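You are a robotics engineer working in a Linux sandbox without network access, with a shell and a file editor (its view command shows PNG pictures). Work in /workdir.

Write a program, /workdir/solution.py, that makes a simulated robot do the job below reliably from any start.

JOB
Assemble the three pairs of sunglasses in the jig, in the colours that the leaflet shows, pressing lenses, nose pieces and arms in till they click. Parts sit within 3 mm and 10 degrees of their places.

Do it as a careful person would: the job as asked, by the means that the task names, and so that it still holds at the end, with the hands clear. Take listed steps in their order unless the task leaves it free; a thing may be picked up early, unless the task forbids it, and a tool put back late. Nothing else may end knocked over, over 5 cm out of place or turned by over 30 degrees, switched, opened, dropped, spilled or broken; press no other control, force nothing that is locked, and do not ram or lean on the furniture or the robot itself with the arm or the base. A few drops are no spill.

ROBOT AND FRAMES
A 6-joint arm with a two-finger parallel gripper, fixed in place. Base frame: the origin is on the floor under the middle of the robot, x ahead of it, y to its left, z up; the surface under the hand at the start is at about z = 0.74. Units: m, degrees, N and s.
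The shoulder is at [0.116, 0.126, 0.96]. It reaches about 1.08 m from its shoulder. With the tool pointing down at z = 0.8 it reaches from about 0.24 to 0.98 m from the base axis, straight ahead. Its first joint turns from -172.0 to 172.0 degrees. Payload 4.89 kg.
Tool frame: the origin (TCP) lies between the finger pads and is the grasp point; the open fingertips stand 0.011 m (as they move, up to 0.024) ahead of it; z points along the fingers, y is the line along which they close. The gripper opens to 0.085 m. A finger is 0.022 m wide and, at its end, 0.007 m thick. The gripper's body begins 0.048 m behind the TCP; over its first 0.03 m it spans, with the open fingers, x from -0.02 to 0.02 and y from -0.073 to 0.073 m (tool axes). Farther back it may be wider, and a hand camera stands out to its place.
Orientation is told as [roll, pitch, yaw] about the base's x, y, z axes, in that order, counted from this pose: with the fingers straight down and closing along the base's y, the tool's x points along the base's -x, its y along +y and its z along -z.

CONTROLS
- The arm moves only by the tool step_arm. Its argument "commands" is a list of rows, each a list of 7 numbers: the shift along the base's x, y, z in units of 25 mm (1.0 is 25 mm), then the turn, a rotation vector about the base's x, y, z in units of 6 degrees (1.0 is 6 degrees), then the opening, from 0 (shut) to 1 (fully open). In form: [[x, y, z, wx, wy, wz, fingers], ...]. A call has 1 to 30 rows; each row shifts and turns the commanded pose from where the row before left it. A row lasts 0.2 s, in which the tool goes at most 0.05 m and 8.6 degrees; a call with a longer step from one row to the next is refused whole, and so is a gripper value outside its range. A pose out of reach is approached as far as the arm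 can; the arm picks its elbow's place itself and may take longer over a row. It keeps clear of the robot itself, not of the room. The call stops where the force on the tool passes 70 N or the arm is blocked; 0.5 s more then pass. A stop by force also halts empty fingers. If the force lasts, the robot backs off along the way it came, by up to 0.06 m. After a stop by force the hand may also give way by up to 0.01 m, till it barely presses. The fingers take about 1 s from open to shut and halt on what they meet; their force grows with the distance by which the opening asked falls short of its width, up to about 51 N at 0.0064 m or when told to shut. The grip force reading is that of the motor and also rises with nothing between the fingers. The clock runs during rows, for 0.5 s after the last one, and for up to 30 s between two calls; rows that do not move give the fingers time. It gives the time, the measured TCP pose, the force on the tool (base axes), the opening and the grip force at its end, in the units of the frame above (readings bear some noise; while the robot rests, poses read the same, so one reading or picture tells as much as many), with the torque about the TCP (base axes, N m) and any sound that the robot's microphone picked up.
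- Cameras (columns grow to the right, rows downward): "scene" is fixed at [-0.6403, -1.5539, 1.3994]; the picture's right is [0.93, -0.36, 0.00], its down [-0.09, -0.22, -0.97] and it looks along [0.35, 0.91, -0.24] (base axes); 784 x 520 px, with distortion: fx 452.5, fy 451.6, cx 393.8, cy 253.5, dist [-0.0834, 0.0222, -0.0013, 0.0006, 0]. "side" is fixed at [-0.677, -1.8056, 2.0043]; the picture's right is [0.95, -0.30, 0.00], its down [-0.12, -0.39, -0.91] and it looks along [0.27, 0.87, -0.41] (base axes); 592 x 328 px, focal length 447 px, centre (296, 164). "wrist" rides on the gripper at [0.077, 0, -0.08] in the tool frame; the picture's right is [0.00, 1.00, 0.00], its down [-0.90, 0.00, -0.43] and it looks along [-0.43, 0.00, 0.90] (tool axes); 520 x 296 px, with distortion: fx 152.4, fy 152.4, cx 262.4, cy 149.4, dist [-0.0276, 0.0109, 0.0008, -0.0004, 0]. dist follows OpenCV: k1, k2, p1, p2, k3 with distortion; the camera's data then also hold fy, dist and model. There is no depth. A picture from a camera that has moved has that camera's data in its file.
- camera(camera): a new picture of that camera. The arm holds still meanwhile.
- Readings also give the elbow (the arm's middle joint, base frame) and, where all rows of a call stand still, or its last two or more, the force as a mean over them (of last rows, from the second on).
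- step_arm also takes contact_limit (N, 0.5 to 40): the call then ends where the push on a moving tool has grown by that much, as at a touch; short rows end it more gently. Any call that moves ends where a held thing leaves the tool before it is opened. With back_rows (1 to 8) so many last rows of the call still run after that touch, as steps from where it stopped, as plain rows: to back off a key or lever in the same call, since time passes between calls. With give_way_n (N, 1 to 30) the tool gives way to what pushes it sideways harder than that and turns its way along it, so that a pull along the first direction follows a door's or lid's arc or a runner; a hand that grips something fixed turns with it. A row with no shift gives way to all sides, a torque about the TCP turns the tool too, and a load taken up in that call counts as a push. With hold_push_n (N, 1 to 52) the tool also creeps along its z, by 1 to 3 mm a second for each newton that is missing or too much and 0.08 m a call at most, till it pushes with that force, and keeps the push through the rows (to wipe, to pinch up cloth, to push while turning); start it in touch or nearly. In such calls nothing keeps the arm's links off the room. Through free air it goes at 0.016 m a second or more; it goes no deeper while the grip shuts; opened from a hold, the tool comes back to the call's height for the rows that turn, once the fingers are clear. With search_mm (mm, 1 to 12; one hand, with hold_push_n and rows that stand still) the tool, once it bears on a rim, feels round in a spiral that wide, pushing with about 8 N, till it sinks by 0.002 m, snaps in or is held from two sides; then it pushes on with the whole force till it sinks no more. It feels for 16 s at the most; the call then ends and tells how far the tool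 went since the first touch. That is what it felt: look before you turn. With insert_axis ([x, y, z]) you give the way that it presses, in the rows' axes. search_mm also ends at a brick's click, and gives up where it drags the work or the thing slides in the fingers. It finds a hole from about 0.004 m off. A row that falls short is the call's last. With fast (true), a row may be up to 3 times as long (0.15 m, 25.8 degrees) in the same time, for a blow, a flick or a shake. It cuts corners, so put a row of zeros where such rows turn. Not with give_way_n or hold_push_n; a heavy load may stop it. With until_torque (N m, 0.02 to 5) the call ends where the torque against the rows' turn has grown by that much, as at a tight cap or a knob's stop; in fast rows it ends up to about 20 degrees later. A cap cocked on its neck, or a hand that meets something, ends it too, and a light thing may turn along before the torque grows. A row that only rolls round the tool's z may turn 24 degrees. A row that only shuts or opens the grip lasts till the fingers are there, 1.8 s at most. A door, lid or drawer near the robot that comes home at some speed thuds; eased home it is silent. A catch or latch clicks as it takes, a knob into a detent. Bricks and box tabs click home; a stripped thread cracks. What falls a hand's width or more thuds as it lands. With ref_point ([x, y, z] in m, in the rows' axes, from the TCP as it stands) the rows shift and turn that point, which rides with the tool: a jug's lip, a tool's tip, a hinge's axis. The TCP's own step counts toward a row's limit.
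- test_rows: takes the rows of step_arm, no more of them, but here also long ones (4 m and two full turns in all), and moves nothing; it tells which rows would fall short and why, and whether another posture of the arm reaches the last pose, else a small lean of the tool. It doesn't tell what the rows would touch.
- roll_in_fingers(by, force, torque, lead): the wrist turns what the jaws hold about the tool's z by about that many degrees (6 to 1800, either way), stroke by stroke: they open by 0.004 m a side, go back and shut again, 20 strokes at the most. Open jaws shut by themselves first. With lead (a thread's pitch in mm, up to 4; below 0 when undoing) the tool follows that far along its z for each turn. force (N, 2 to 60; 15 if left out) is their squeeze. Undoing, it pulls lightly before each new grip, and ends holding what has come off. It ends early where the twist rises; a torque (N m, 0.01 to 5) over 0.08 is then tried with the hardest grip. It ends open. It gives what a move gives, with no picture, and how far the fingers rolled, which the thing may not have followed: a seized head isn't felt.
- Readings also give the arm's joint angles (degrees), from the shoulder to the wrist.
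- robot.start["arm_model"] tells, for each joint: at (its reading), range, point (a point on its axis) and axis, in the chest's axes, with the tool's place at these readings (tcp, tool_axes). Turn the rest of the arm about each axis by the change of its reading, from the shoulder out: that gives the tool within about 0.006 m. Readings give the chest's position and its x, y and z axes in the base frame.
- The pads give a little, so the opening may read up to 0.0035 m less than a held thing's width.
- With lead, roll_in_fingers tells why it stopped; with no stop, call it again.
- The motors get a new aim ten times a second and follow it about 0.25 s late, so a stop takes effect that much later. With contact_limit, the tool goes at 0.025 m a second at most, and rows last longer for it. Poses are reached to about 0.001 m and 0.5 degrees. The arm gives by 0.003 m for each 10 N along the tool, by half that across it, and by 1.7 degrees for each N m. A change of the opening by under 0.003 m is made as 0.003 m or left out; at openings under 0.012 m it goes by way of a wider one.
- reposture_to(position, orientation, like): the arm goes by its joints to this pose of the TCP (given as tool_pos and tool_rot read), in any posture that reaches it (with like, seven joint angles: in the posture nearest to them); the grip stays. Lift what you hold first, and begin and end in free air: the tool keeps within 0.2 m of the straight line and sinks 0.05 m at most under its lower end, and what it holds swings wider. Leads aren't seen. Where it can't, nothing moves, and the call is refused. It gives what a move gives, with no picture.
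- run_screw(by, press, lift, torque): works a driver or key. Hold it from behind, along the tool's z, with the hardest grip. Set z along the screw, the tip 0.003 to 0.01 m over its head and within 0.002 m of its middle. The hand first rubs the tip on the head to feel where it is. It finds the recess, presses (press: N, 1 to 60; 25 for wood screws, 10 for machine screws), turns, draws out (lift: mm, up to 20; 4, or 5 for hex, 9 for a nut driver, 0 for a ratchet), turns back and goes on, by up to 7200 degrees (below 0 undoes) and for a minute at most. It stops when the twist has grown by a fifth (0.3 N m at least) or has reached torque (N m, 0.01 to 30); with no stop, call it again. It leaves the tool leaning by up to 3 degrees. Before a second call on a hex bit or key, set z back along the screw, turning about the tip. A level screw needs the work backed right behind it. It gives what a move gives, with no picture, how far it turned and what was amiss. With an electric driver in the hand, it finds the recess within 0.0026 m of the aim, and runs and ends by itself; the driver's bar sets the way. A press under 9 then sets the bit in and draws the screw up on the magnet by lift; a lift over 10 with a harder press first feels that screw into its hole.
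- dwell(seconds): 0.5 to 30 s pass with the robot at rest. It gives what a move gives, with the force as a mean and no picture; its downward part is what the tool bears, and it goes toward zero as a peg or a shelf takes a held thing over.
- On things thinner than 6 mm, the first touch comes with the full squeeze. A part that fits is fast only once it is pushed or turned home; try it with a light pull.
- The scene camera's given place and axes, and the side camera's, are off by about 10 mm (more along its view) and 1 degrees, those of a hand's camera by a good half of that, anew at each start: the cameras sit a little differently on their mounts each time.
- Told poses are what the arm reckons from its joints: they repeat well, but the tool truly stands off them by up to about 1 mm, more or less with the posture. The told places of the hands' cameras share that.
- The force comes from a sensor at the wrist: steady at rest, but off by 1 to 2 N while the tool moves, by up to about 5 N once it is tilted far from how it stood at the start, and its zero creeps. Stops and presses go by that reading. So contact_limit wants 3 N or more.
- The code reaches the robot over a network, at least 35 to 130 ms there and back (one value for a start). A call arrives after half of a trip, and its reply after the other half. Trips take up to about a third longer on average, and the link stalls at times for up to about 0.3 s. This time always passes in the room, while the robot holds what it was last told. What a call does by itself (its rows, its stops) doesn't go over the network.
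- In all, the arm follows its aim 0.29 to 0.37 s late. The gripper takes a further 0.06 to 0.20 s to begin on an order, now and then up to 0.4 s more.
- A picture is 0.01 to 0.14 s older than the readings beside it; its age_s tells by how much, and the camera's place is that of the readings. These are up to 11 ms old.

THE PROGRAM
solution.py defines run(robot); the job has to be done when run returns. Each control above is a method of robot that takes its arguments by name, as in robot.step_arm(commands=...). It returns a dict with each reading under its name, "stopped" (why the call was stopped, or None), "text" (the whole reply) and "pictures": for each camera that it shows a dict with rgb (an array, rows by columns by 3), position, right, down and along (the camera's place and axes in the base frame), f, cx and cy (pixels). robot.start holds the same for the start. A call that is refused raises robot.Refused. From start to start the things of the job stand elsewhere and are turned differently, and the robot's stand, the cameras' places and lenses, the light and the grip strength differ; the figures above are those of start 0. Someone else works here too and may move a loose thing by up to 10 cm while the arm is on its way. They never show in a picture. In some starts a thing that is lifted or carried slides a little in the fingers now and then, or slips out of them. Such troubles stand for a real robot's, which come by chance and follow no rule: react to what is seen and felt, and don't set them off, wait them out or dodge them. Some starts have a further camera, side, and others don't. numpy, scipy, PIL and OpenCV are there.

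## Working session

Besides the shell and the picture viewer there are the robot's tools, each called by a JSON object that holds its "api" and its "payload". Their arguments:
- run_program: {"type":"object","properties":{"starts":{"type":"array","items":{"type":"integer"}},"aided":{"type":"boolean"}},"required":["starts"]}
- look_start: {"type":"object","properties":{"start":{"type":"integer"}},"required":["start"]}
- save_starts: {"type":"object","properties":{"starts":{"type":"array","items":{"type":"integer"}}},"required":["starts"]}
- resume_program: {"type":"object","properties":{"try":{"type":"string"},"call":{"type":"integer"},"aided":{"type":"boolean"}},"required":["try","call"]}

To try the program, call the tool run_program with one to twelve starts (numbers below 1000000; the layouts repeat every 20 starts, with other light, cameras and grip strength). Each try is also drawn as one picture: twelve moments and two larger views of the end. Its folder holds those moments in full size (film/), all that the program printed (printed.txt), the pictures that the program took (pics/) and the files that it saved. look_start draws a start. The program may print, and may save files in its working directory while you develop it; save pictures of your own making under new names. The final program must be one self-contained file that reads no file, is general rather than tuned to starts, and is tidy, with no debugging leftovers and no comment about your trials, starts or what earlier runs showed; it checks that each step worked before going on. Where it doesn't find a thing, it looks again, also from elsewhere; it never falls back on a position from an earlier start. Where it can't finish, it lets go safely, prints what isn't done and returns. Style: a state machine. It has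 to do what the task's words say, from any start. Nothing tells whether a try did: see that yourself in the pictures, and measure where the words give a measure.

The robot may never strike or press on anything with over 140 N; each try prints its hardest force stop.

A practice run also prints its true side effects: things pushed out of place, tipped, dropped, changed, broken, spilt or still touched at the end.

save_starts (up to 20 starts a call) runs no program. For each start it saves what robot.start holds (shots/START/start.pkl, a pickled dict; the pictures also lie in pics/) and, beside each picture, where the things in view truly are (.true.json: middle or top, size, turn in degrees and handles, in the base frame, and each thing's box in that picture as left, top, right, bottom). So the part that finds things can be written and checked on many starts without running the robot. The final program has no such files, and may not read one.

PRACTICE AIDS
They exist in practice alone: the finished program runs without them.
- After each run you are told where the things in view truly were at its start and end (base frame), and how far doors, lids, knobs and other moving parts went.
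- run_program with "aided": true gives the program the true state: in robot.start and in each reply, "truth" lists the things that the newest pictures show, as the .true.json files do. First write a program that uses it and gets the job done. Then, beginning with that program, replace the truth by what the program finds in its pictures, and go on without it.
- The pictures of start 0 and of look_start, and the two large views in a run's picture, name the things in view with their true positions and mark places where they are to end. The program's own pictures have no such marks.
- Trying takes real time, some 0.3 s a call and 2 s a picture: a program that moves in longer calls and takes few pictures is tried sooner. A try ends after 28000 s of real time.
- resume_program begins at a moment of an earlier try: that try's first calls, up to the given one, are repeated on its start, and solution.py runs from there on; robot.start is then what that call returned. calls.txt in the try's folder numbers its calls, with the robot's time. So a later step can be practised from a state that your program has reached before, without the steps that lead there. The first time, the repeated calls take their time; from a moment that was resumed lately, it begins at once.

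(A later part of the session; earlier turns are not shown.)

View /workdir/v/a.png

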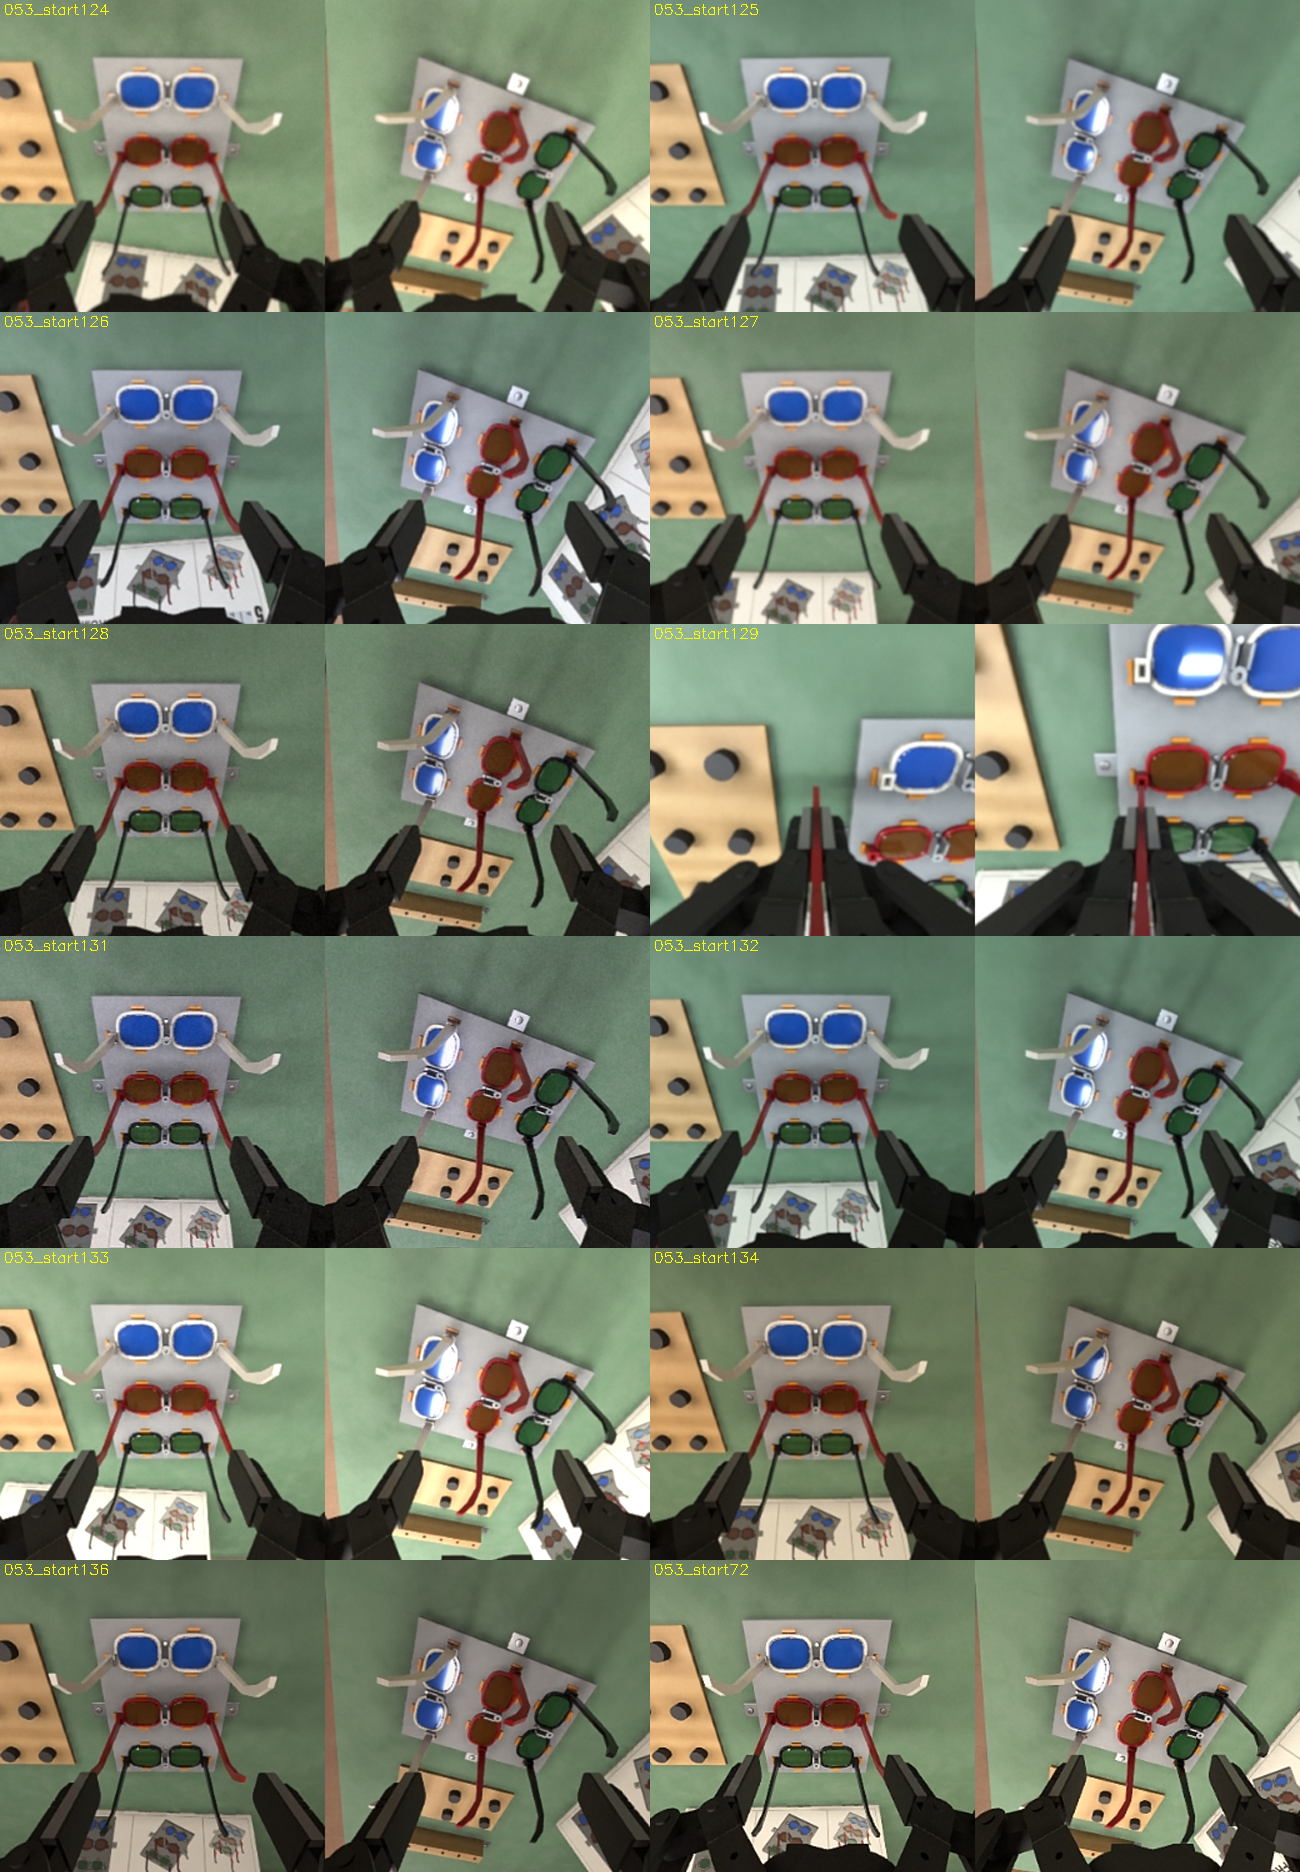

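{"api": "run_program", "payload": {"starts": [135,137,138,139,140,141,142,143,149,150,155,157]}}

```text
start 135: the program ran to its end; ended at 1314 s after 843 calls; force stops 0; side effects: none; picture: runs/056_start135/film.png
truly, at the start (base frame, m): black frame middle [0.596, 0.123, 0.747], turned 178.0 degrees; red frame middle [0.642, 0.503, 0.747], turned -135.0 degrees; white frame middle [0.793, 0.223, 0.747], turned -109.0 degrees; green lens middle [0.515, -0.222, 0.763], turned -90.0 degrees; green lens middle [0.576, -0.297, 0.757], turned -90.0 degrees; brown lens middle [0.515, -0.296, 0.763], turned -80.0 degrees; brown lens middle [0.685, -0.222, 0.763], turned -90.0 degrees; blue lens middle [0.596, -0.219, 0.763], turned -96.0 degrees; blue lens middle [0.685, -0.287, 0.763], turned -90.0 degrees; nose piece middle [0.549, 0.271, 0.745], turned -28.0 degrees; nose piece middle [0.62, 0.321, 0.745], turned 114.0 degrees; nose piece middle [0.414, 0.174, 0.745], turned -158.0 degrees; black arm middle [0.66, -0.411, 0.814], turned 0.0 degrees; black arm middle [0.54, -0.411, 0.814], turned 0.0 degrees; red arm middle [0.5, -0.411, 0.814], turned 0.0 degrees; red arm middle [0.62, -0.411, 0.814], turned 0.0 degrees
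truly, at the end (base frame, m): black frame middle [0.689, -0.021, 0.757], turned -90.0 degrees; red frame middle [0.605, -0.02, 0.757], turned -91.0 degrees; white frame middle [0.52, -0.021, 0.757], turned -90.0 degrees; green lens middle [0.689, 0.013, 0.754], turned -88.0 degrees; green lens middle [0.689, -0.055, 0.754], turned -90.0 degrees; brown lens middle [0.606, 0.014, 0.754], turned -90.0 degrees; brown lens middle [0.604, -0.054, 0.754], turned -91.0 degrees; blue lens middle [0.52, -0.055, 0.754], turned -90.0 degrees; blue lens middle [0.52, 0.013, 0.754], turned -90.0 degrees; nose piece middle [0.692, -0.021, 0.76], turned -89.0 degrees; nose piece middle [0.608, -0.02, 0.76], turned -90.0 degrees; nose piece middle [0.523, -0.021, 0.76], turned -90.0 degrees; black arm middle [0.689, -0.088, 0.823], turned -89.0 degrees; black arm middle [0.689, 0.046, 0.823], turned -89.0 degrees; red arm middle [0.606, 0.047, 0.823], turned -91.0 degrees; red arm middle [0.604, -0.087, 0.823], turned -90.0 degrees
All three pairs are assembled.

start 137: the program ran to its end; ended at 1415 s after 889 calls; force stops 0; side effects: none; picture: runs/056_start137/film.png
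truly, at the start (base frame, m): black frame middle [0.793, 0.076, 0.747], turned -40.0 degrees; red frame middle [0.612, 0.28, 0.747], turned -31.0 degrees; white frame middle [0.872, -0.184, 0.747], turned 77.0 degrees; green lens middle [0.61, -0.365, 0.763], turned -87.0 degrees; green lens middle [0.691, -0.449, 0.762], turned -88.0 degrees; brown lens middle [0.616, -0.436, 0.763], turned -84.0 degrees; brown lens middle [0.787, -0.37, 0.763], turned -90.0 degrees; blue lens middle [0.693, -0.361, 0.763], turned -96.0 degrees; blue lens middle [0.78, -0.447, 0.763], turned -83.0 degrees; nose piece middle [0.687, 0.038, 0.745], turned -10.0 degrees; nose piece middle [0.637, -0.007, 0.745], turned 75.0 degrees; nose piece middle [0.662, 0.121, 0.745], turned -21.0 degrees; black arm middle [0.76, -0.561, 0.814], turned 0.0 degrees; black arm middle [0.64, -0.561, 0.814], turned 0.0 degrees; red arm middle [0.6, -0.561, 0.814], turned 0.0 degrees; red arm middle [0.72, -0.561, 0.814], turned 0.0 degrees
truly, at the end (base frame, m): black frame middle [0.79, -0.17, 0.757], turned -90.0 degrees; red frame middle [0.705, -0.171, 0.757], turned -91.0 degrees; white frame middle [0.62, -0.171, 0.757], turned -90.0 degrees; green lens middle [0.791, -0.136, 0.754], turned -93.0 degrees; green lens middle [0.79, -0.204, 0.754], turned -90.0 degrees; brown lens middle [0.704, -0.205, 0.754], turned -89.0 degrees; brown lens middle [0.705, -0.137, 0.754], turned -90.0 degrees; blue lens middle [0.62, -0.205, 0.754], turned -90.0 degrees; blue lens middle [0.62, -0.137, 0.754], turned -90.0 degrees; nose piece middle [0.623, -0.171, 0.76], turned -89.0 degrees; nose piece middle [0.793, -0.17, 0.76], turned -93.0 degrees; nose piece middle [0.708, -0.171, 0.76], turned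 -91.0 degrees; black arm middle [0.79, -0.237, 0.823], turned -91.0 degrees; black arm middle [0.791, -0.103, 0.823], turned -90.0 degrees; red arm middle [0.705, -0.104, 0.823], turned -90.0 degrees; red arm middle [0.704, -0.238, 0.823], turned -90.0 degrees
All three pairs are assembled.

start 138: the program ran to its end; ended at 2299 s after 1313 calls; force stops 0; side effects: none; picture: runs/056_start138/film.png
truly, at the start (base frame, m): black frame middle [0.617, 0.235, 0.747], turned -77.0 degrees; red frame middle [0.474, 0.213, 0.747], turned -34.0 degrees; white frame middle [0.745, 0.114, 0.747], turned -172.0 degrees; green lens middle [0.515, -0.222, 0.763], turned -90.0 degrees; green lens middle [0.6, -0.287, 0.763], turned -90.0 degrees; brown lens middle [0.511, -0.291, 0.763], turned -85.0 degrees; brown lens middle [0.685, -0.222, 0.763], turned -90.0 degrees; blue lens middle [0.574, -0.21, 0.757], turned -97.0 degrees; blue lens middle [0.685, -0.287, 0.763], turned -90.0 degrees; nose piece middle [0.469, -0.008, 0.745], turned 4.0 degrees; nose piece middle [0.654, 0.393, 0.745], turned 72.0 degrees; black arm middle [0.66, -0.411, 0.814], turned 0.0 degrees; black arm middle [0.54, -0.411, 0.814], turned 0.0 degrees; red arm middle [0.5, -0.411, 0.814], turned 0.0 degrees; red arm middle [0.62, -0.411, 0.814], turned 0.0 degrees; white arm middle [0.58, -0.411, 0.814], turned 0.0 degrees
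truly, at the end (base frame, m): black frame middle [0.69, -0.021, 0.757], turned -90.0 degrees; red frame middle [0.605, -0.021, 0.757], turned -90.0 degrees; white frame middle [0.52, -0.021, 0.757], turned -90.0 degrees; green lens middle [0.69, -0.055, 0.754], turned -89.0 degrees; green lens middle [0.69, 0.013, 0.754], turned -89.0 degrees; brown lens middle [0.605, 0.013, 0.754], turned -90.0 degrees; brown lens middle [0.605, -0.055, 0.754], turned -89.0 degrees; blue lens middle [0.519, -0.055, 0.754], turned -89.0 degrees; blue lens middle [0.52, 0.013, 0.754], turned -91.0 degrees; nose piece middle [0.693, -0.021, 0.76], turned -90.0 degrees; nose piece middle [0.608, -0.021, 0.76], turned -90.0 degrees; nose piece middle [0.522, -0.021, 0.76], turned -90.0 degrees; black arm middle [0.69, -0.088, 0.823], turned -90.0 degrees; black arm middle [0.69, 0.046, 0.823], turned -90.0 degrees; red arm middle [0.605, 0.046, 0.823], turned -90.0 degrees; red arm middle [0.605, -0.088, 0.823], turned -90.0 degrees
1211s set_in red arm of pair 2: it doesn't go into its seat
1345s set_in red arm of pair 2: it doesn't go into its seat
1430s set_aside red arm of pair 2: it can't be set down
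1514s set_aside red arm of pair 2: it can't be set down
1598s set_aside red arm of pair 2: it can't be set down
1684s set_aside red arm of pair 2: it can't be set down
1689s gauge red arm of pair 2: a move was stopped: stopped in row 1: the held thing left the tool; th
1753s pick red arm of pair 2: the fingers met something on the way in
All three pairs are assembled.

start 139: the program ran to its end; ended at 1641 s after 1043 calls; force stops 1, the hardest at 70 N; side effects: none; picture: runs/056_start139/film.png
truly, at the start (base frame, m): black frame middle [0.837, 0.405, 0.747], turned -74.0 degrees; red frame middle [0.622, 0.162, 0.747], turned 6.0 degrees; white frame middle [0.658, 0.09, 0.747], turned 180.0 degrees; green lens middle [0.741, -0.346, 0.763], turned -81.0 degrees; brown lens middle [0.67, -0.341, 0.763], turned -96.0 degrees; brown lens middle [0.835, -0.273, 0.763], turned -90.0 degrees; blue lens middle [0.746, -0.277, 0.763], turned -85.0 degrees; blue lens middle [0.835, -0.338, 0.763], turned -90.0 degrees; black arm middle [0.81, -0.461, 0.814], turned 0.0 degrees; black arm middle [0.69, -0.461, 0.814], turned 0.0 degrees; red arm middle [0.65, -0.461, 0.814], turned 0.0 degrees; red arm middle [0.77, -0.461, 0.814], turned 0.0 degrees; white arm middle [0.73, -0.461, 0.814], turned 0.0 degrees; white arm middle [0.85, -0.461, 0.814], turned 0.0 degrees
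truly, at the end (base frame, m): black frame middle [0.84, -0.071, 0.757], turned -89.0 degrees; red frame middle [0.755, -0.07, 0.757], turned -89.0 degrees; white frame middle [0.67, -0.07, 0.757], turned -91.0 degrees; green lens middle [0.84, -0.037, 0.754], turned -89.0 degrees; green lens middle [0.841, -0.105, 0.754], turned -91.0 degrees; brown lens middle [0.754, -0.036, 0.754], turned -89.0 degrees; brown lens middle [0.755, -0.104, 0.754], turned -90.0 degrees; blue lens middle [0.67, -0.036, 0.754], turned -90.0 degrees; blue lens middle [0.67, -0.104, 0.754], turned -91.0 degrees; nose piece middle [0.673, -0.07, 0.76], turned -90.0 degrees; nose piece middle [0.758, -0.07, 0.76], turned -89.0 degrees; nose piece middle [0.843, -0.071, 0.76], turned -89.0 degrees; black arm middle [0.841, -0.137, 0.823], turned -89.0 degrees; black arm middle [0.839, -0.004, 0.823], turned -89.0 degrees; red arm middle [0.754, -0.003, 0.823], turned -90.0 degrees; red arm middle [0.756, -0.137, 0.823], turned -89.0 degrees
451s pick white frame of pair 1: a move was stopped: stopped in row 2: the held thing left the tool; th
503s align white frame of pair 1: a move was stopped: stopped in row 14: the held thing left the tool; t
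1106s align nose piece of pair 2: it slipped out of the fingers
All three pairs are assembled.

start 140: the program ran to its end; ended at 1448 s after 940 calls; force stops 0; side effects: none; picture: runs/056_start140/film.png
truly, at the start (base frame, m): black frame middle [0.517, 0.097, 0.747], turned -91.0 degrees; red frame middle [0.656, 0.114, 0.747], turned 25.0 degrees; white frame middle [0.851, 0.084, 0.747], turned 99.0 degrees; green lens middle [0.647, -0.308, 0.749], turned -90.0 degrees; green lens middle [0.702, -0.392, 0.763], turned -93.0 degrees; brown lens middle [0.616, -0.396, 0.763], turned -97.0 degrees; brown lens middle [0.785, -0.322, 0.763], turned -90.0 degrees; blue lens middle [0.708, -0.315, 0.763], turned -98.0 degrees; blue lens middle [0.789, -0.388, 0.763], turned -88.0 degrees; nose piece middle [0.629, 0.316, 0.745], turned 172.0 degrees; nose piece middle [0.61, 0.367, 0.745], turned -48.0 degrees; nose piece middle [0.862, -0.021, 0.745], turned 60.0 degrees; black arm middle [0.76, -0.511, 0.814], turned 0.0 degrees; black arm middle [0.64, -0.511, 0.814], turned 0.0 degrees; red arm middle [0.6, -0.511, 0.814], turned 0.0 degrees; red arm middle [0.72, -0.511, 0.814], turned 0.0 degrees
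truly, at the end (base frame, m): black frame middle [0.79, -0.121, 0.757], turned -90.0 degrees; red frame middle [0.705, -0.12, 0.757], turned -89.0 degrees; white frame middle [0.62, -0.12, 0.757], turned -90.0 degrees; green lens middle [0.79, -0.155, 0.754], turned -89.0 degrees; green lens middle [0.79, -0.087, 0.754], turned -90.0 degrees; brown lens middle [0.704, -0.086, 0.754], turned -89.0 degrees; brown lens middle [0.705, -0.154, 0.754], turned -91.0 degrees; blue lens middle [0.62, -0.086, 0.754], turned -89.0 degrees; blue lens middle [0.62, -0.154, 0.754], turned -90.0 degrees; nose piece middle [0.623, -0.12, 0.76], turned -90.0 degrees; nose piece middle [0.708, -0.12, 0.76], turned -88.0 degrees; nose piece middle [0.793, -0.121, 0.76], turned -91.0 degrees; black arm middle [0.79, -0.188, 0.823], turned -90.0 degrees; black arm middle [0.79, -0.054, 0.823], turned -90.0 degrees; red arm middle [0.704, -0.053, 0.823], turned -89.0 degrees; red arm middle [0.706, -0.187, 0.823], turned -89.0 degrees
944s align nose piece of pair 1: it slipped out of the fingers
All three pairs are assembled.

start 141: the program ran to its end; ended at 1812 s after 1140 calls; force stops 0; side effects: none; picture: runs/056_start141/film.png
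truly, at the start (base frame, m): black frame middle [0.696, 0.134, 0.747], turned -93.0 degrees; red frame middle [0.588, 0.257, 0.747], turned 52.0 degrees; white frame middle [0.924, 0.1, 0.747], turned 21.0 degrees; green lens middle [0.665, -0.273, 0.763], turned -90.0 degrees; green lens middle [0.75, -0.338, 0.763], turned -90.0 degrees; brown lens middle [0.658, -0.349, 0.763], turned -89.0 degrees; brown lens middle [0.83, -0.26, 0.762], turned -91.0 degrees; blue lens middle [0.75, -0.273, 0.763], turned -90.0 degrees; blue lens middle [0.835, -0.344, 0.763], turned -96.0 degrees; nose piece middle [0.577, 0.113, 0.745], turned 56.0 degrees; black arm middle [0.81, -0.461, 0.814], turned 0.0 degrees; black arm middle [0.69, -0.461, 0.814], turned 0.0 degrees; red arm middle [0.65, -0.461, 0.814], turned 0.0 degrees; red arm middle [0.77, -0.461, 0.814], turned 0.0 degrees; white arm middle [0.73, -0.461, 0.814], turned 0.0 degrees; white arm middle [0.85, -0.461, 0.814], turned 0.0 degrees
truly, at the end (base frame, m): black frame middle [0.84, -0.07, 0.757], turned -90.0 degrees; red frame middle [0.754, -0.071, 0.757], turned -90.0 degrees; white frame middle [0.67, -0.07, 0.757], turned -89.0 degrees; green lens middle [0.84, -0.104, 0.754], turned -90.0 degrees; green lens middle [0.839, -0.036, 0.754], turned -92.0 degrees; brown lens middle [0.754, -0.105, 0.754], turned -91.0 degrees; brown lens middle [0.755, -0.037, 0.754], turned -89.0 degrees; blue lens middle [0.67, -0.104, 0.754], turned -87.0 degrees; blue lens middle [0.669, -0.036, 0.754], turned -90.0 degrees; nose piece middle [0.843, -0.07, 0.76], turned -89.0 degrees; nose piece middle [0.673, -0.07, 0.76], turned -90.0 degrees; nose piece middle [0.757, -0.071, 0.76], turned -87.0 degrees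; black arm middle [0.84, -0.137, 0.823], turned -89.0 degrees; black arm middle [0.839, -0.003, 0.823], turned -89.0 degrees; red arm middle [0.755, -0.004, 0.823], turned -90.0 degrees; red arm middle [0.754, -0.137, 0.823], turned -90.0 degrees
457s pick blue lens of pair 1: it slipped out of the fingers
1283s gauge black arm of pair 3: a move was stopped: stopped in row 5: the held thing left the tool; th
1425s gauge white arm of pair 1: a move was stopped: stopped in row 10: the held thing left the tool; t
All three pairs are assembled.

start 142: the program ran to its end; ended at 1424 s after 932 calls; force stops 0; side effects: none; picture: runs/056_start142/film.png
truly, at the start (base frame, m): black frame middle [0.628, 0.308, 0.747], turned 70.0 degrees; red frame middle [0.541, 0.155, 0.747], turned -34.0 degrees; white frame middle [0.984, 0.244, 0.747], turned -95.0 degrees; green lens middle [0.609, -0.26, 0.762], turned -94.0 degrees; green lens middle [0.7, -0.337, 0.763], turned -90.0 degrees; brown lens middle [0.615, -0.327, 0.763], turned -85.0 degrees; brown lens middle [0.783, -0.26, 0.763], turned -86.0 degrees; blue lens middle [0.691, -0.264, 0.763], turned -98.0 degrees; blue lens middle [0.781, -0.34, 0.763], turned -93.0 degrees; nose piece middle [0.549, 0.062, 0.745], turned 158.0 degrees; nose piece middle [0.644, 0.138, 0.745], turned -162.0 degrees; nose piece middle [0.829, 0.073, 0.745], turned 83.0 degrees; black arm middle [0.76, -0.461, 0.814], turned 0.0 degrees; black arm middle [0.64, -0.461, 0.814], turned 0.0 degrees; red arm middle [0.6, -0.461, 0.814], turned 0.0 degrees; red arm middle [0.72, -0.461, 0.814], turned 0.0 degrees
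truly, at the end (base frame, m): black frame middle [0.79, -0.07, 0.757], turned -89.0 degrees; red frame middle [0.705, -0.069, 0.757], turned -90.0 degrees; white frame middle [0.62, -0.069, 0.757], turned -90.0 degrees; green lens middle [0.79, -0.104, 0.754], turned -92.0 degrees; green lens middle [0.789, -0.036, 0.754], turned -92.0 degrees; brown lens middle [0.705, -0.035, 0.754], turned -88.0 degrees; brown lens middle [0.705, -0.103, 0.754], turned -89.0 degrees; blue lens middle [0.62, -0.103, 0.754], turned -88.0 degrees; blue lens middle [0.62, -0.035, 0.754], turned -89.0 degrees; nose piece middle [0.708, -0.069, 0.76], turned -90.0 degrees; nose piece middle [0.623, -0.069, 0.76], turned -90.0 degrees; nose piece middle [0.793, -0.07, 0.76], turned -89.0 degrees; black arm middle [0.791, -0.137, 0.823], turned -90.0 degrees; black arm middle [0.789, -0.004, 0.823], turned -89.0 degrees; red arm middle [0.704, -0.003, 0.823], turned -90.0 degrees; red arm middle [0.705, -0.136, 0.823], turned -90.0 degrees
All three pairs are assembled.

start 143: the program ran to its end; ended at 1343 s after 854 calls; force stops 0; side effects: none; picture: runs/056_start143/film.png
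truly, at the start (base frame, m): black frame middle [0.442, 0.058, 0.747], turned 83.0 degrees; red frame middle [0.472, 0.329, 0.747], turned -111.0 degrees; white frame middle [0.668, 0.241, 0.747], turned -104.0 degrees; green lens middle [0.517, -0.263, 0.763], turned -93.0 degrees; green lens middle [0.626, -0.346, 0.757], turned -85.0 degrees; brown lens middle [0.52, -0.342, 0.763], turned -79.0 degrees; brown lens middle [0.681, -0.26, 0.763], turned -86.0 degrees; blue lens middle [0.603, -0.269, 0.763], turned -82.0 degrees; blue lens middle [0.685, -0.338, 0.763], turned -90.0 degrees; nose piece middle [0.541, 0.162, 0.745], turned -157.0 degrees; nose piece middle [0.599, 0.08, 0.745], turned 55.0 degrees; black arm middle [0.66, -0.461, 0.814], turned 0.0 degrees; black arm middle [0.54, -0.461, 0.814], turned 0.0 degrees; red arm middle [0.5, -0.461, 0.814], turned 0.0 degrees; red arm middle [0.62, -0.461, 0.814], turned 0.0 degrees; white arm middle [0.58, -0.461, 0.814], turned 0.0 degrees
truly, at the end (base frame, m): black frame middle [0.69, -0.07, 0.757], turned -90.0 degrees; red frame middle [0.605, -0.071, 0.757], turned -90.0 degrees; white frame middle [0.52, -0.07, 0.757], turned -90.0 degrees; green lens middle [0.689, -0.036, 0.754], turned -89.0 degrees; green lens middle [0.69, -0.104, 0.754], turned -90.0 degrees; brown lens middle [0.605, -0.037, 0.754], turned -90.0 degrees; brown lens middle [0.605, -0.105, 0.754], turned -89.0 degrees; blue lens middle [0.52, -0.036, 0.754], turned -89.0 degrees; blue lens middle [0.52, -0.104, 0.754], turned -90.0 degrees; nose piece middle [0.692, -0.07, 0.76], turned -90.0 degrees; nose piece middle [0.523, -0.07, 0.76], turned -90.0 degrees; nose piece middle [0.608, -0.071, 0.76], turned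 -90.0 degrees; black arm middle [0.69, -0.137, 0.823], turned -89.0 degrees; black arm middle [0.689, -0.003, 0.823], turned -90.0 degrees; red arm middle [0.605, -0.004, 0.823], turned -91.0 degrees; red arm middle [0.605, -0.137, 0.823], turned -90.0 degrees
All three pairs are assembled.

start 149: the program ran to its end; ended at 1310 s after 898 calls; force stops 0; side effects: none; picture: runs/056_start149/film.png
truly, at the start (base frame, m): black frame middle [0.583, -0.102, 0.747], turned -106.0 degrees; red frame middle [0.757, 0.083, 0.747], turned -71.0 degrees; white frame middle [0.704, 0.304, 0.747], turned -169.0 degrees; green lens middle [0.666, -0.314, 0.763], turned -100.0 degrees; green lens middle [0.75, -0.388, 0.763], turned -90.0 degrees; brown lens middle [0.671, -0.392, 0.763], turned -84.0 degrees; brown lens middle [0.835, -0.323, 0.763], turned -90.0 degrees; blue lens middle [0.75, -0.323, 0.763], turned -90.0 degrees; blue lens middle [0.835, -0.388, 0.763], turned -90.0 degrees; nose piece middle [0.662, 0.015, 0.745], turned 64.0 degrees; nose piece middle [0.621, 0.155, 0.745], turned 158.0 degrees; nose piece middle [0.79, 0.242, 0.745], turned -77.0 degrees; black arm middle [0.81, -0.511, 0.814], turned 0.0 degrees; black arm middle [0.69, -0.511, 0.814], turned 0.0 degrees; red arm middle [0.65, -0.511, 0.814], turned 0.0 degrees; red arm middle [0.77, -0.511, 0.814], turned 0.0 degrees
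truly, at the end (base frame, m): black frame middle [0.84, -0.121, 0.757], turned -91.0 degrees; red frame middle [0.755, -0.121, 0.757], turned -89.0 degrees; white frame middle [0.67, -0.121, 0.757], turned -90.0 degrees; green lens middle [0.84, -0.087, 0.754], turned -88.0 degrees; green lens middle [0.839, -0.155, 0.754], turned -88.0 degrees; brown lens middle [0.755, -0.155, 0.754], turned -88.0 degrees; brown lens middle [0.754, -0.087, 0.754], turned -88.0 degrees; blue lens middle [0.67, -0.155, 0.754], turned -91.0 degrees; blue lens middle [0.67, -0.087, 0.754], turned -90.0 degrees; nose piece middle [0.758, -0.121, 0.76], turned -88.0 degrees; nose piece middle [0.673, -0.121, 0.76], turned -89.0 degrees; nose piece middle [0.843, -0.121, 0.76], turned -89.0 degrees; black arm middle [0.839, -0.187, 0.823], turned -90.0 degrees; black arm middle [0.841, -0.054, 0.823], turned -90.0 degrees; red arm middle [0.754, -0.054, 0.823], turned -89.0 degrees; red arm middle [0.756, -0.188, 0.823], turned -89.0 degrees
371s align white frame of pair 1: a move was stopped: stopped in row 8: the held thing left the tool; th
All three pairs are assembled.

start 150: the program ran to its end; ended at 1438 s after 930 calls; force stops 0; side effects: none; picture: runs/056_start150/film.png
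truly, at the start (base frame, m): black frame middle [0.77, 0.223, 0.747], turned -179.0 degrees; red frame middle [0.54, 0.039, 0.747], turned -150.0 degrees; white frame middle [0.714, 0.069, 0.747], turned 175.0 degrees; green lens middle [0.557, -0.364, 0.763], turned -84.0 degrees; green lens middle [0.655, -0.442, 0.763], turned -89.0 degrees; brown lens middle [0.595, -0.448, 0.749], turned -98.0 degrees; brown lens middle [0.735, -0.372, 0.763], turned -90.0 degrees; blue lens middle [0.649, -0.374, 0.763], turned -95.0 degrees; blue lens middle [0.735, -0.437, 0.763], turned -90.0 degrees; nose piece middle [0.612, 0.213, 0.745], turned -114.0 degrees; nose piece middle [0.462, 0.211, 0.745], turned -8.0 degrees; nose piece middle [0.515, 0.146, 0.745], turned 45.0 degrees; black arm middle [0.71, -0.561, 0.814], turned 0.0 degrees; black arm middle [0.59, -0.561, 0.814], turned 0.0 degrees; red arm middle [0.55, -0.561, 0.814], turned 0.0 degrees; red arm middle [0.67, -0.561, 0.814], turned 0.0 degrees
truly, at the end (base frame, m): black frame middle [0.74, -0.17, 0.757], turned -90.0 degrees; red frame middle [0.655, -0.171, 0.757], turned -90.0 degrees; white frame middle [0.57, -0.171, 0.757], turned -90.0 degrees; green lens middle [0.739, -0.136, 0.754], turned -90.0 degrees; green lens middle [0.74, -0.204, 0.754], turned -89.0 degrees; brown lens middle [0.655, -0.137, 0.754], turned -88.0 degrees; brown lens middle [0.655, -0.205, 0.754], turned -89.0 degrees; blue lens middle [0.57, -0.205, 0.754], turned -89.0 degrees; blue lens middle [0.57, -0.137, 0.754], turned -90.0 degrees; nose piece middle [0.573, -0.171, 0.76], turned -89.0 degrees; nose piece middle [0.658, -0.171, 0.76], turned -90.0 degrees; nose piece middle [0.742, -0.17, 0.76],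 turned -89.0 degrees; black arm middle [0.74, -0.237, 0.823], turned -90.0 degrees; black arm middle [0.739, -0.104, 0.823], turned -89.0 degrees; red arm middle [0.655, -0.104, 0.823], turned -90.0 degrees; red arm middle [0.655, -0.237, 0.823], turned -90.0 degrees
All three pairs are assembled.

start 155: the program ran to its end; ended at 1342 s after 875 calls; force stops 0; side effects: none; picture: runs/056_start155/film.png
truly, at the start (base frame, m): black frame middle [0.596, 0.123, 0.747], turned 178.0 degrees; red frame middle [0.642, 0.503, 0.747], turned -135.0 degrees; white frame middle [0.793, 0.223, 0.747], turned -109.0 degrees; green lens middle [0.515, -0.222, 0.763], turned -90.0 degrees; green lens middle [0.576, -0.297, 0.757], turned -90.0 degrees; brown lens middle [0.515, -0.296, 0.763], turned -80.0 degrees; brown lens middle [0.685, -0.222, 0.763], turned -90.0 degrees; blue lens middle [0.596, -0.219, 0.763], turned -96.0 degrees; blue lens middle [0.685, -0.287, 0.763], turned -90.0 degrees; nose piece middle [0.549, 0.271, 0.745], turned -28.0 degrees; nose piece middle [0.62, 0.321, 0.745], turned 114.0 degrees; nose piece middle [0.414, 0.174, 0.745], turned -158.0 degrees; black arm middle [0.66, -0.411, 0.814], turned 0.0 degrees; black arm middle [0.54, -0.411, 0.814], turned 0.0 degrees; red arm middle [0.5, -0.411, 0.814], turned 0.0 degrees; red arm middle [0.62, -0.411, 0.814], turned 0.0 degrees
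truly, at the end (base frame, m): black frame middle [0.689, -0.021, 0.757], turned -90.0 degrees; red frame middle [0.604, -0.021, 0.757], turned -90.0 degrees; white frame middle [0.519, -0.02, 0.757], turned -90.0 degrees; green lens middle [0.69, 0.013, 0.754], turned -88.0 degrees; green lens middle [0.689, -0.055, 0.754], turned -90.0 degrees; brown lens middle [0.604, 0.013, 0.754], turned -90.0 degrees; brown lens middle [0.604, -0.055, 0.754], turned -90.0 degrees; blue lens middle [0.52, 0.014, 0.754], turned -90.0 degrees; blue lens middle [0.519, -0.054, 0.754], turned -90.0 degrees; nose piece middle [0.692, -0.021, 0.76], turned -89.0 degrees; nose piece middle [0.522, -0.02, 0.76], turned -89.0 degrees; nose piece middle [0.607, -0.021, 0.76], turned -91.0 degrees; black arm middle [0.689, -0.087, 0.823], turned -90.0 degrees; black arm middle [0.69, 0.046, 0.823], turned -89.0 degrees; red arm middle [0.604, 0.046, 0.823], turned -89.0 degrees; red arm middle [0.604, -0.088, 0.823], turned -90.0 degrees
All three pairs are assembled.

start 157: the program ran to its end; ended at 1419 s after 914 calls; force stops 0; side effects: none; picture: runs/056_start157/film.png
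truly, at the start (base frame, m): black frame middle [0.793, 0.077, 0.747], turned -40.0 degrees; red frame middle [0.612, 0.28, 0.747], turned -31.0 degrees; white frame middle [0.872, -0.184, 0.747], turned 77.0 degrees; green lens middle [0.61, -0.365, 0.763], turned -87.0 degrees; green lens middle [0.691, -0.449, 0.762], turned -88.0 degrees; brown lens middle [0.616, -0.436, 0.763], turned -83.0 degrees; brown lens middle [0.787, -0.369, 0.763], turned -90.0 degrees; blue lens middle [0.693, -0.361, 0.763], turned -96.0 degrees; blue lens middle [0.78, -0.447, 0.763], turned -83.0 degrees; nose piece middle [0.687, 0.038, 0.745], turned -10.0 degrees; nose piece middle [0.637, -0.006, 0.745], turned 75.0 degrees; nose piece middle [0.662, 0.121, 0.745], turned -21.0 degrees; black arm middle [0.76, -0.561, 0.814], turned 0.0 degrees; black arm middle [0.64, -0.561, 0.814], turned 0.0 degrees; red arm middle [0.6, -0.561, 0.814], turned 0.0 degrees; red arm middle [0.72, -0.561, 0.814], turned 0.0 degrees
truly, at the end (base frame, m): black frame middle [0.79, -0.17, 0.757], turned -90.0 degrees; red frame middle [0.704, -0.169, 0.757], turned -90.0 degrees; white frame middle [0.62, -0.17, 0.757], turned -90.0 degrees; green lens middle [0.789, -0.136, 0.754], turned -89.0 degrees; green lens middle [0.79, -0.204, 0.754], turned -92.0 degrees; brown lens middle [0.705, -0.135, 0.754], turned -90.0 degrees; brown lens middle [0.704, -0.203, 0.754], turned -90.0 degrees; blue lens middle [0.62, -0.204, 0.754], turned -90.0 degrees; blue lens middle [0.62, -0.136, 0.754], turned -88.0 degrees; nose piece middle [0.793, -0.17, 0.76], turned -89.0 degrees; nose piece middle [0.707, -0.169, 0.76], turned -91.0 degrees; nose piece middle [0.623, -0.17, 0.76], turned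 -90.0 degrees; black arm middle [0.79, -0.237, 0.823], turned -89.0 degrees; black arm middle [0.789, -0.103, 0.823], turned -90.0 degrees; red arm middle [0.705, -0.103, 0.823], turned -90.0 degrees; red arm middle [0.704, -0.236, 0.823], turned -89.0 degrees
276s align black frame of pair 3: a move was stopped: stopped in row 4: the held thing left the tool; th
All three pairs are assembled.
```

```bash
cd /workdir; n=$(grep -n "doesn't go into" runs/056_start138/log.txt | head -1 | cut -d: -f1); sed -n "$((n-45)),$((n+95))p" runs/056_start138/log.txt | grep -v "^   feel True.*miss \[.\{3,16\}\]$" | awk '/^   push/{c++; if(c%5!=1) next} {print}' | cut -c1-160
```

```text
[1049s c661] check nose piece of pair 1
[1049s c661] choose nose piece of pair 1
[1049s c661] locate red arm of pair 2
   look #138 arm [ 500.3 -411.2  813.4] 24 
      red [6.6 2.8 2.2] q0.92 [ 500.2 -400.5  745.5] y178.9 t90.0 
[1056s c666] plan red arm of pair 2
   grip [  2. 119.   0.] y116.6 t90.0 4.0 17 0.0 True False take [ 500.1 -406.1  864.4] y89.9 t1.7
[1056s c666] pick red arm of pair 2
   feel False [ 500.8 -407.8  864.1] y89.9 t1.4 [-0.6 -0.5 -0.1] miss [-112.5 -454.1   84.7]
   grip 0.0 -> 4.0 39.3N [ 500.8 -407.8  864.1] y89.9 t1.4 [-0.5 -0.3 -0.4]
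[1076s c673] gauge red arm of pair 2
   feel True [ 533.  -147.5  858. ] y0.1 t0.5 [-0.3 -0.2  0.6] miss [ -76.9 -194.8  -16.3]
   fit sight_held arm #139 q0.97 [ 536.4 -147.6  760.7] y-89.9 t0.2 d[-0.   0.3 -0. ] r[ 0.  0. -0.] 
   fit sight_held arm #139 q0.98 [ 535.4 -147.6  760.7] y-89.9 t0.8 d[-1. -0. -0.] r[-0.   0.6 -0. ] 
[1085s c678] align red arm of pair 2
   fit align frame #140 q0.80 [604.7 -19.7 751.2] y-89.9 t0.0 d[-1.4  0.   0. ] r[0.  0.  0.1] 
[1088s c681] set_in red arm of pair 2
   push (5, 12) None [609.   46.4 877.7] y-0.0 t0.4 peak [-1.2 -0.1  6.7] miss [ 0.6 -0.8  4.7] 
   push (5, 12) None [608.   46.8 877.9] y-0.0 t0.4 peak [-0.6 -0.2  5.9] miss [-0.4 -0.4  4.9] 
   push (5, 12) None [609.2  48.6 877.9] y-0.0 t0.3 peak [-1.2  0.1  6.4] miss [0.6 1.4 4.9] 
   SETBACK it doesn't go into its seat
[1211s c792] recover red arm of pair 2
[1212s c793] gauge red arm of pair 2
   feel True [ 532.4 -147.5  861.3] y-0.0 t0.2 [-0.5 -0.1 -0.1] miss [ -76.6 -194.9  -11.7]
   fit sight_held arm #141 q0.88 [ 535.8 -147.6  760.7] y-90.0 t0.3 d[ 0.   0.1 -0. ] r[-0.1  0.  -0. ] 
   fit sight_held arm #141 q0.98 [ 537.  -147.6  760.7] y-90.0 t0.6 d[1.2 0.  0. ] r[-0.  -0.7  0. ] 
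[1219s c798] align red arm of pair 2
   fit align frame #142 q0.80 [605.6 -19.8 751.2] y-89.6 t0.0 d[-0.5 -0.1  0. ] r[0.  0.  0.3] 
[1222s c801] set_in red arm of pair 2
   push (5, 12) None [610.   46.5 881.5] y0.5 t0.4 peak [-0.7  0.   7. ] miss [0.6 0.1 5.2] 
   push (5, 12) None [609.3  47.4 881.7] y0.5 t0.4 peak [-0.7 -0.4  6.7] miss [-0.1  0.4  5.4] 
   push (5, 12) None [608.7  46.5 881.8] y0.5 t0.4 peak [-0.1  0.3  6.4] miss [-0.7 -0.3  5.5] 
   SETBACK it doesn't go into its seat
[1345s c912] recover red arm of pair 2
[1346s c913] gauge red arm of pair 2
   feel True [ 532.9 -148.1  865.4] y-0.0 t0.4 [-0.7 -0.7 -0.1] miss [ -76.5 -194.7  -10.9]
   fit sight_held arm #143 q0.94 [ 536.7 -148.2  760.7] y-90.0 t0.4 d[-0.  -0.9 -0. ] r[-0.4  0.   0. ] 
   fit sight_held arm #143 q0.98 [ 535.6 -148.2  760.7] y-90.0 t0.6 d[-1.1  0.  -0. ] r[0.  0.6 0. ] 
[1353s c918] set_aside red arm of pair 2
   fit sight_held arm #144 q0.85 [ 501.2 -402.5  787.2] y-0.1 t0.5 d[-0.2  0.   0. ] r[ 0.   0.1 -0. ] 
   fit sight_held arm #144 q1.00 [ 501.2 -406.8  787.1] y-0.1 t2.8 d[-0.  -4.3 -0. ] r[-2.3  0.   0. ] 
   feel True [ 502.3 -405.2  904.9] y89.9 t2.4 [-0.2 -0.5 -0.3] miss [-110.8 -447.9   24.5]
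   SETBACK it can't be set down
[1430s c928] recover red arm of pair 2
[1431s c929] gauge red arm of pair 2
   feel True [ 537.  -151.3  863.6] y90.1 t3.1 [-0.2 -0.8 -0.4] miss [ -76.5 -192.5  -16.7]
   fit sight_held arm #145 q0.66 [ 537.2 -145.1  760.6] y0.1 t0.6 d[ 0.6  0.  -0. ] r[ 0.  -0.1 -0. ] 
   fit sight_held arm #145 q0.99 [ 537.2 -135.8  761.5] y0.1 t5.8 d[-0.   9.3  0.9] r[ 5.3  0.  -0. ] 
[1439s c934] set_aside red arm of pair 2
   fit sight_held arm #146 q0.84 [ 499.9 -400.4  787.8] y0.2 t0.5 d[-0.2 -0.   0. ] r[-0.   0.1 -0. ] 
   fit sight_held arm #146 q1.00 [ 499.9 -406.9  787.7] y0.2 t3.3 d[ 0.  -6.5 -0.1] r[-3.6 -0.   0.1] 
   feel True [ 501.5 -404.   903.8] y90.2 t1.2 [-0.6 -0.6  0. ] miss [-111.6 -446.4   25.1]
   SETBACK it can't be set down
[1514s c944] recover red arm of pair 2
[1516s c945] gauge red arm of pair 2
   feel True [ 536.6 -150.6  866.2] y89.3 t2.1 [-0.6 -0.5 -0.7] miss [ -78.  -191.7  -12.4]
   fit sight_held arm #147 q0.72 [ 535.3 -144.4  760.3] y-0.7 t1.1 d[-0.1  0.   0. ] r[0. 0. 0.] 
   fit sight_held arm #147 q0.98 [ 535.4 -138.4  760.8] y-0.7 t4.2 d[0.1 5.9 0.5] r[ 3.3 -0.  -0.1] 
[1523s c950] set_aside red arm of pair 2
   fit sight_held arm #148 q0.87 [ 499.5 -401.2  787.6] y-0.2 t0.3 d[-0.1  0.   0. ] r[ 0.  0. -0.] 
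   fit sight_held arm #148 q0.99 [ 499.4 -406.6  787.6] y-0.2 t2.8 d[-0.  -5.4 -0.1] r[-3.  0.  0.] 
   feel True [ 500.7 -403.7  906. ] y89.8 t1.0 [-0.5 -1.1 -0.5] miss [-113.  -446.2   24.7]
   SETBACK it can't be set down
[1598s c960] recover red arm of pair 2
[1600s c961] gauge red arm of pair 2
   feel True [ 536.2 -150.8  864.9] y90.2 t1.2 [-0.2 -1.  -0.1] miss [ -77.7 -193.1  -16.4]
   fit sight_held arm #149 q0.69 [ 535.5 -145.5  760.2] y0.2 t0.5 d[ 0.4  0.  -0. ] r[ 0.  -0.2 -0. ] 
   fit sight_held arm #149 q0.99 [ 535.5 -137.5  760.9] y0.2 t4.9 d[-0.   8.   0.7] r[ 4.4  0.  -0. ] 
[1607s c966] set_aside red arm of pair 2
   fit sight_held arm #150 q0.91 [ 498.9 -400.1  787.7] y0.1 t0.6 d[-0.4 -0.   0. ] r[-0.   0.1 -0. ] 
   fit sight_held arm #150 q0.99 [ 498.9 -406.8  787.7] y0.2 t3.3 d[ 0.  -6.6 -0.1] r[-3.7 -0.   0.1] 
   feel True [ 501.3 -404.2  905.2] y90.2 t0.9 [-0.5 -0.7 -0.7] miss [-113.  -446.6   25.3]
   SETBACK it can't be set down
[1684s c977] recover red arm of pair 2
[1685s c978] gauge red arm of pair 2
   !! stopped in row 1: the held thing left the tool; the commanded pose is now the measured one [ 535.4 -149.9  882.1] y89.6 t0.7 [-0.1 -0.9 -0.6] 0.0
   SETBACK a move was stopped: stopped in row 1: the held thing left the tool; the commanded pose is now the measured one
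[1689s c980] recover red arm of pair 2
[1692s c982] choose red arm of pair 2
[1692s c982] search red arm of pair 2
   look #152 arm [ 535.4 -149.9  740.5] 130 
      red [9.5 2.2 2.4] q0.77 [ 538.5 -142.5  743.2] y174.5 t88.5 
   look #155 arm [ 532.1 -210.8  747.1] 24 
      red [4.3 1.3 1.1] q0.77 [ 537.7 -141.1  745. ] y174.8 t89.2 
   cpu 12
[1719s c997] choose red arm of pair 2
[1719s c997] locate red arm of pair 2
   look #158 arm [ 531.3 -209.4  749.5] 24 
      red [4.3 1.3 1.1] q0.87 [ 537.3 -140.5  745. ] y174.8 t89.2 
[1736s c1006] plan red arm of pair 2
   grip [-23.   62.    0.3] y90.0 t89.1 4.0 18.0 8.3 False True take [ 532.2 -196.9  779.1] y-95.2 t10.7
```

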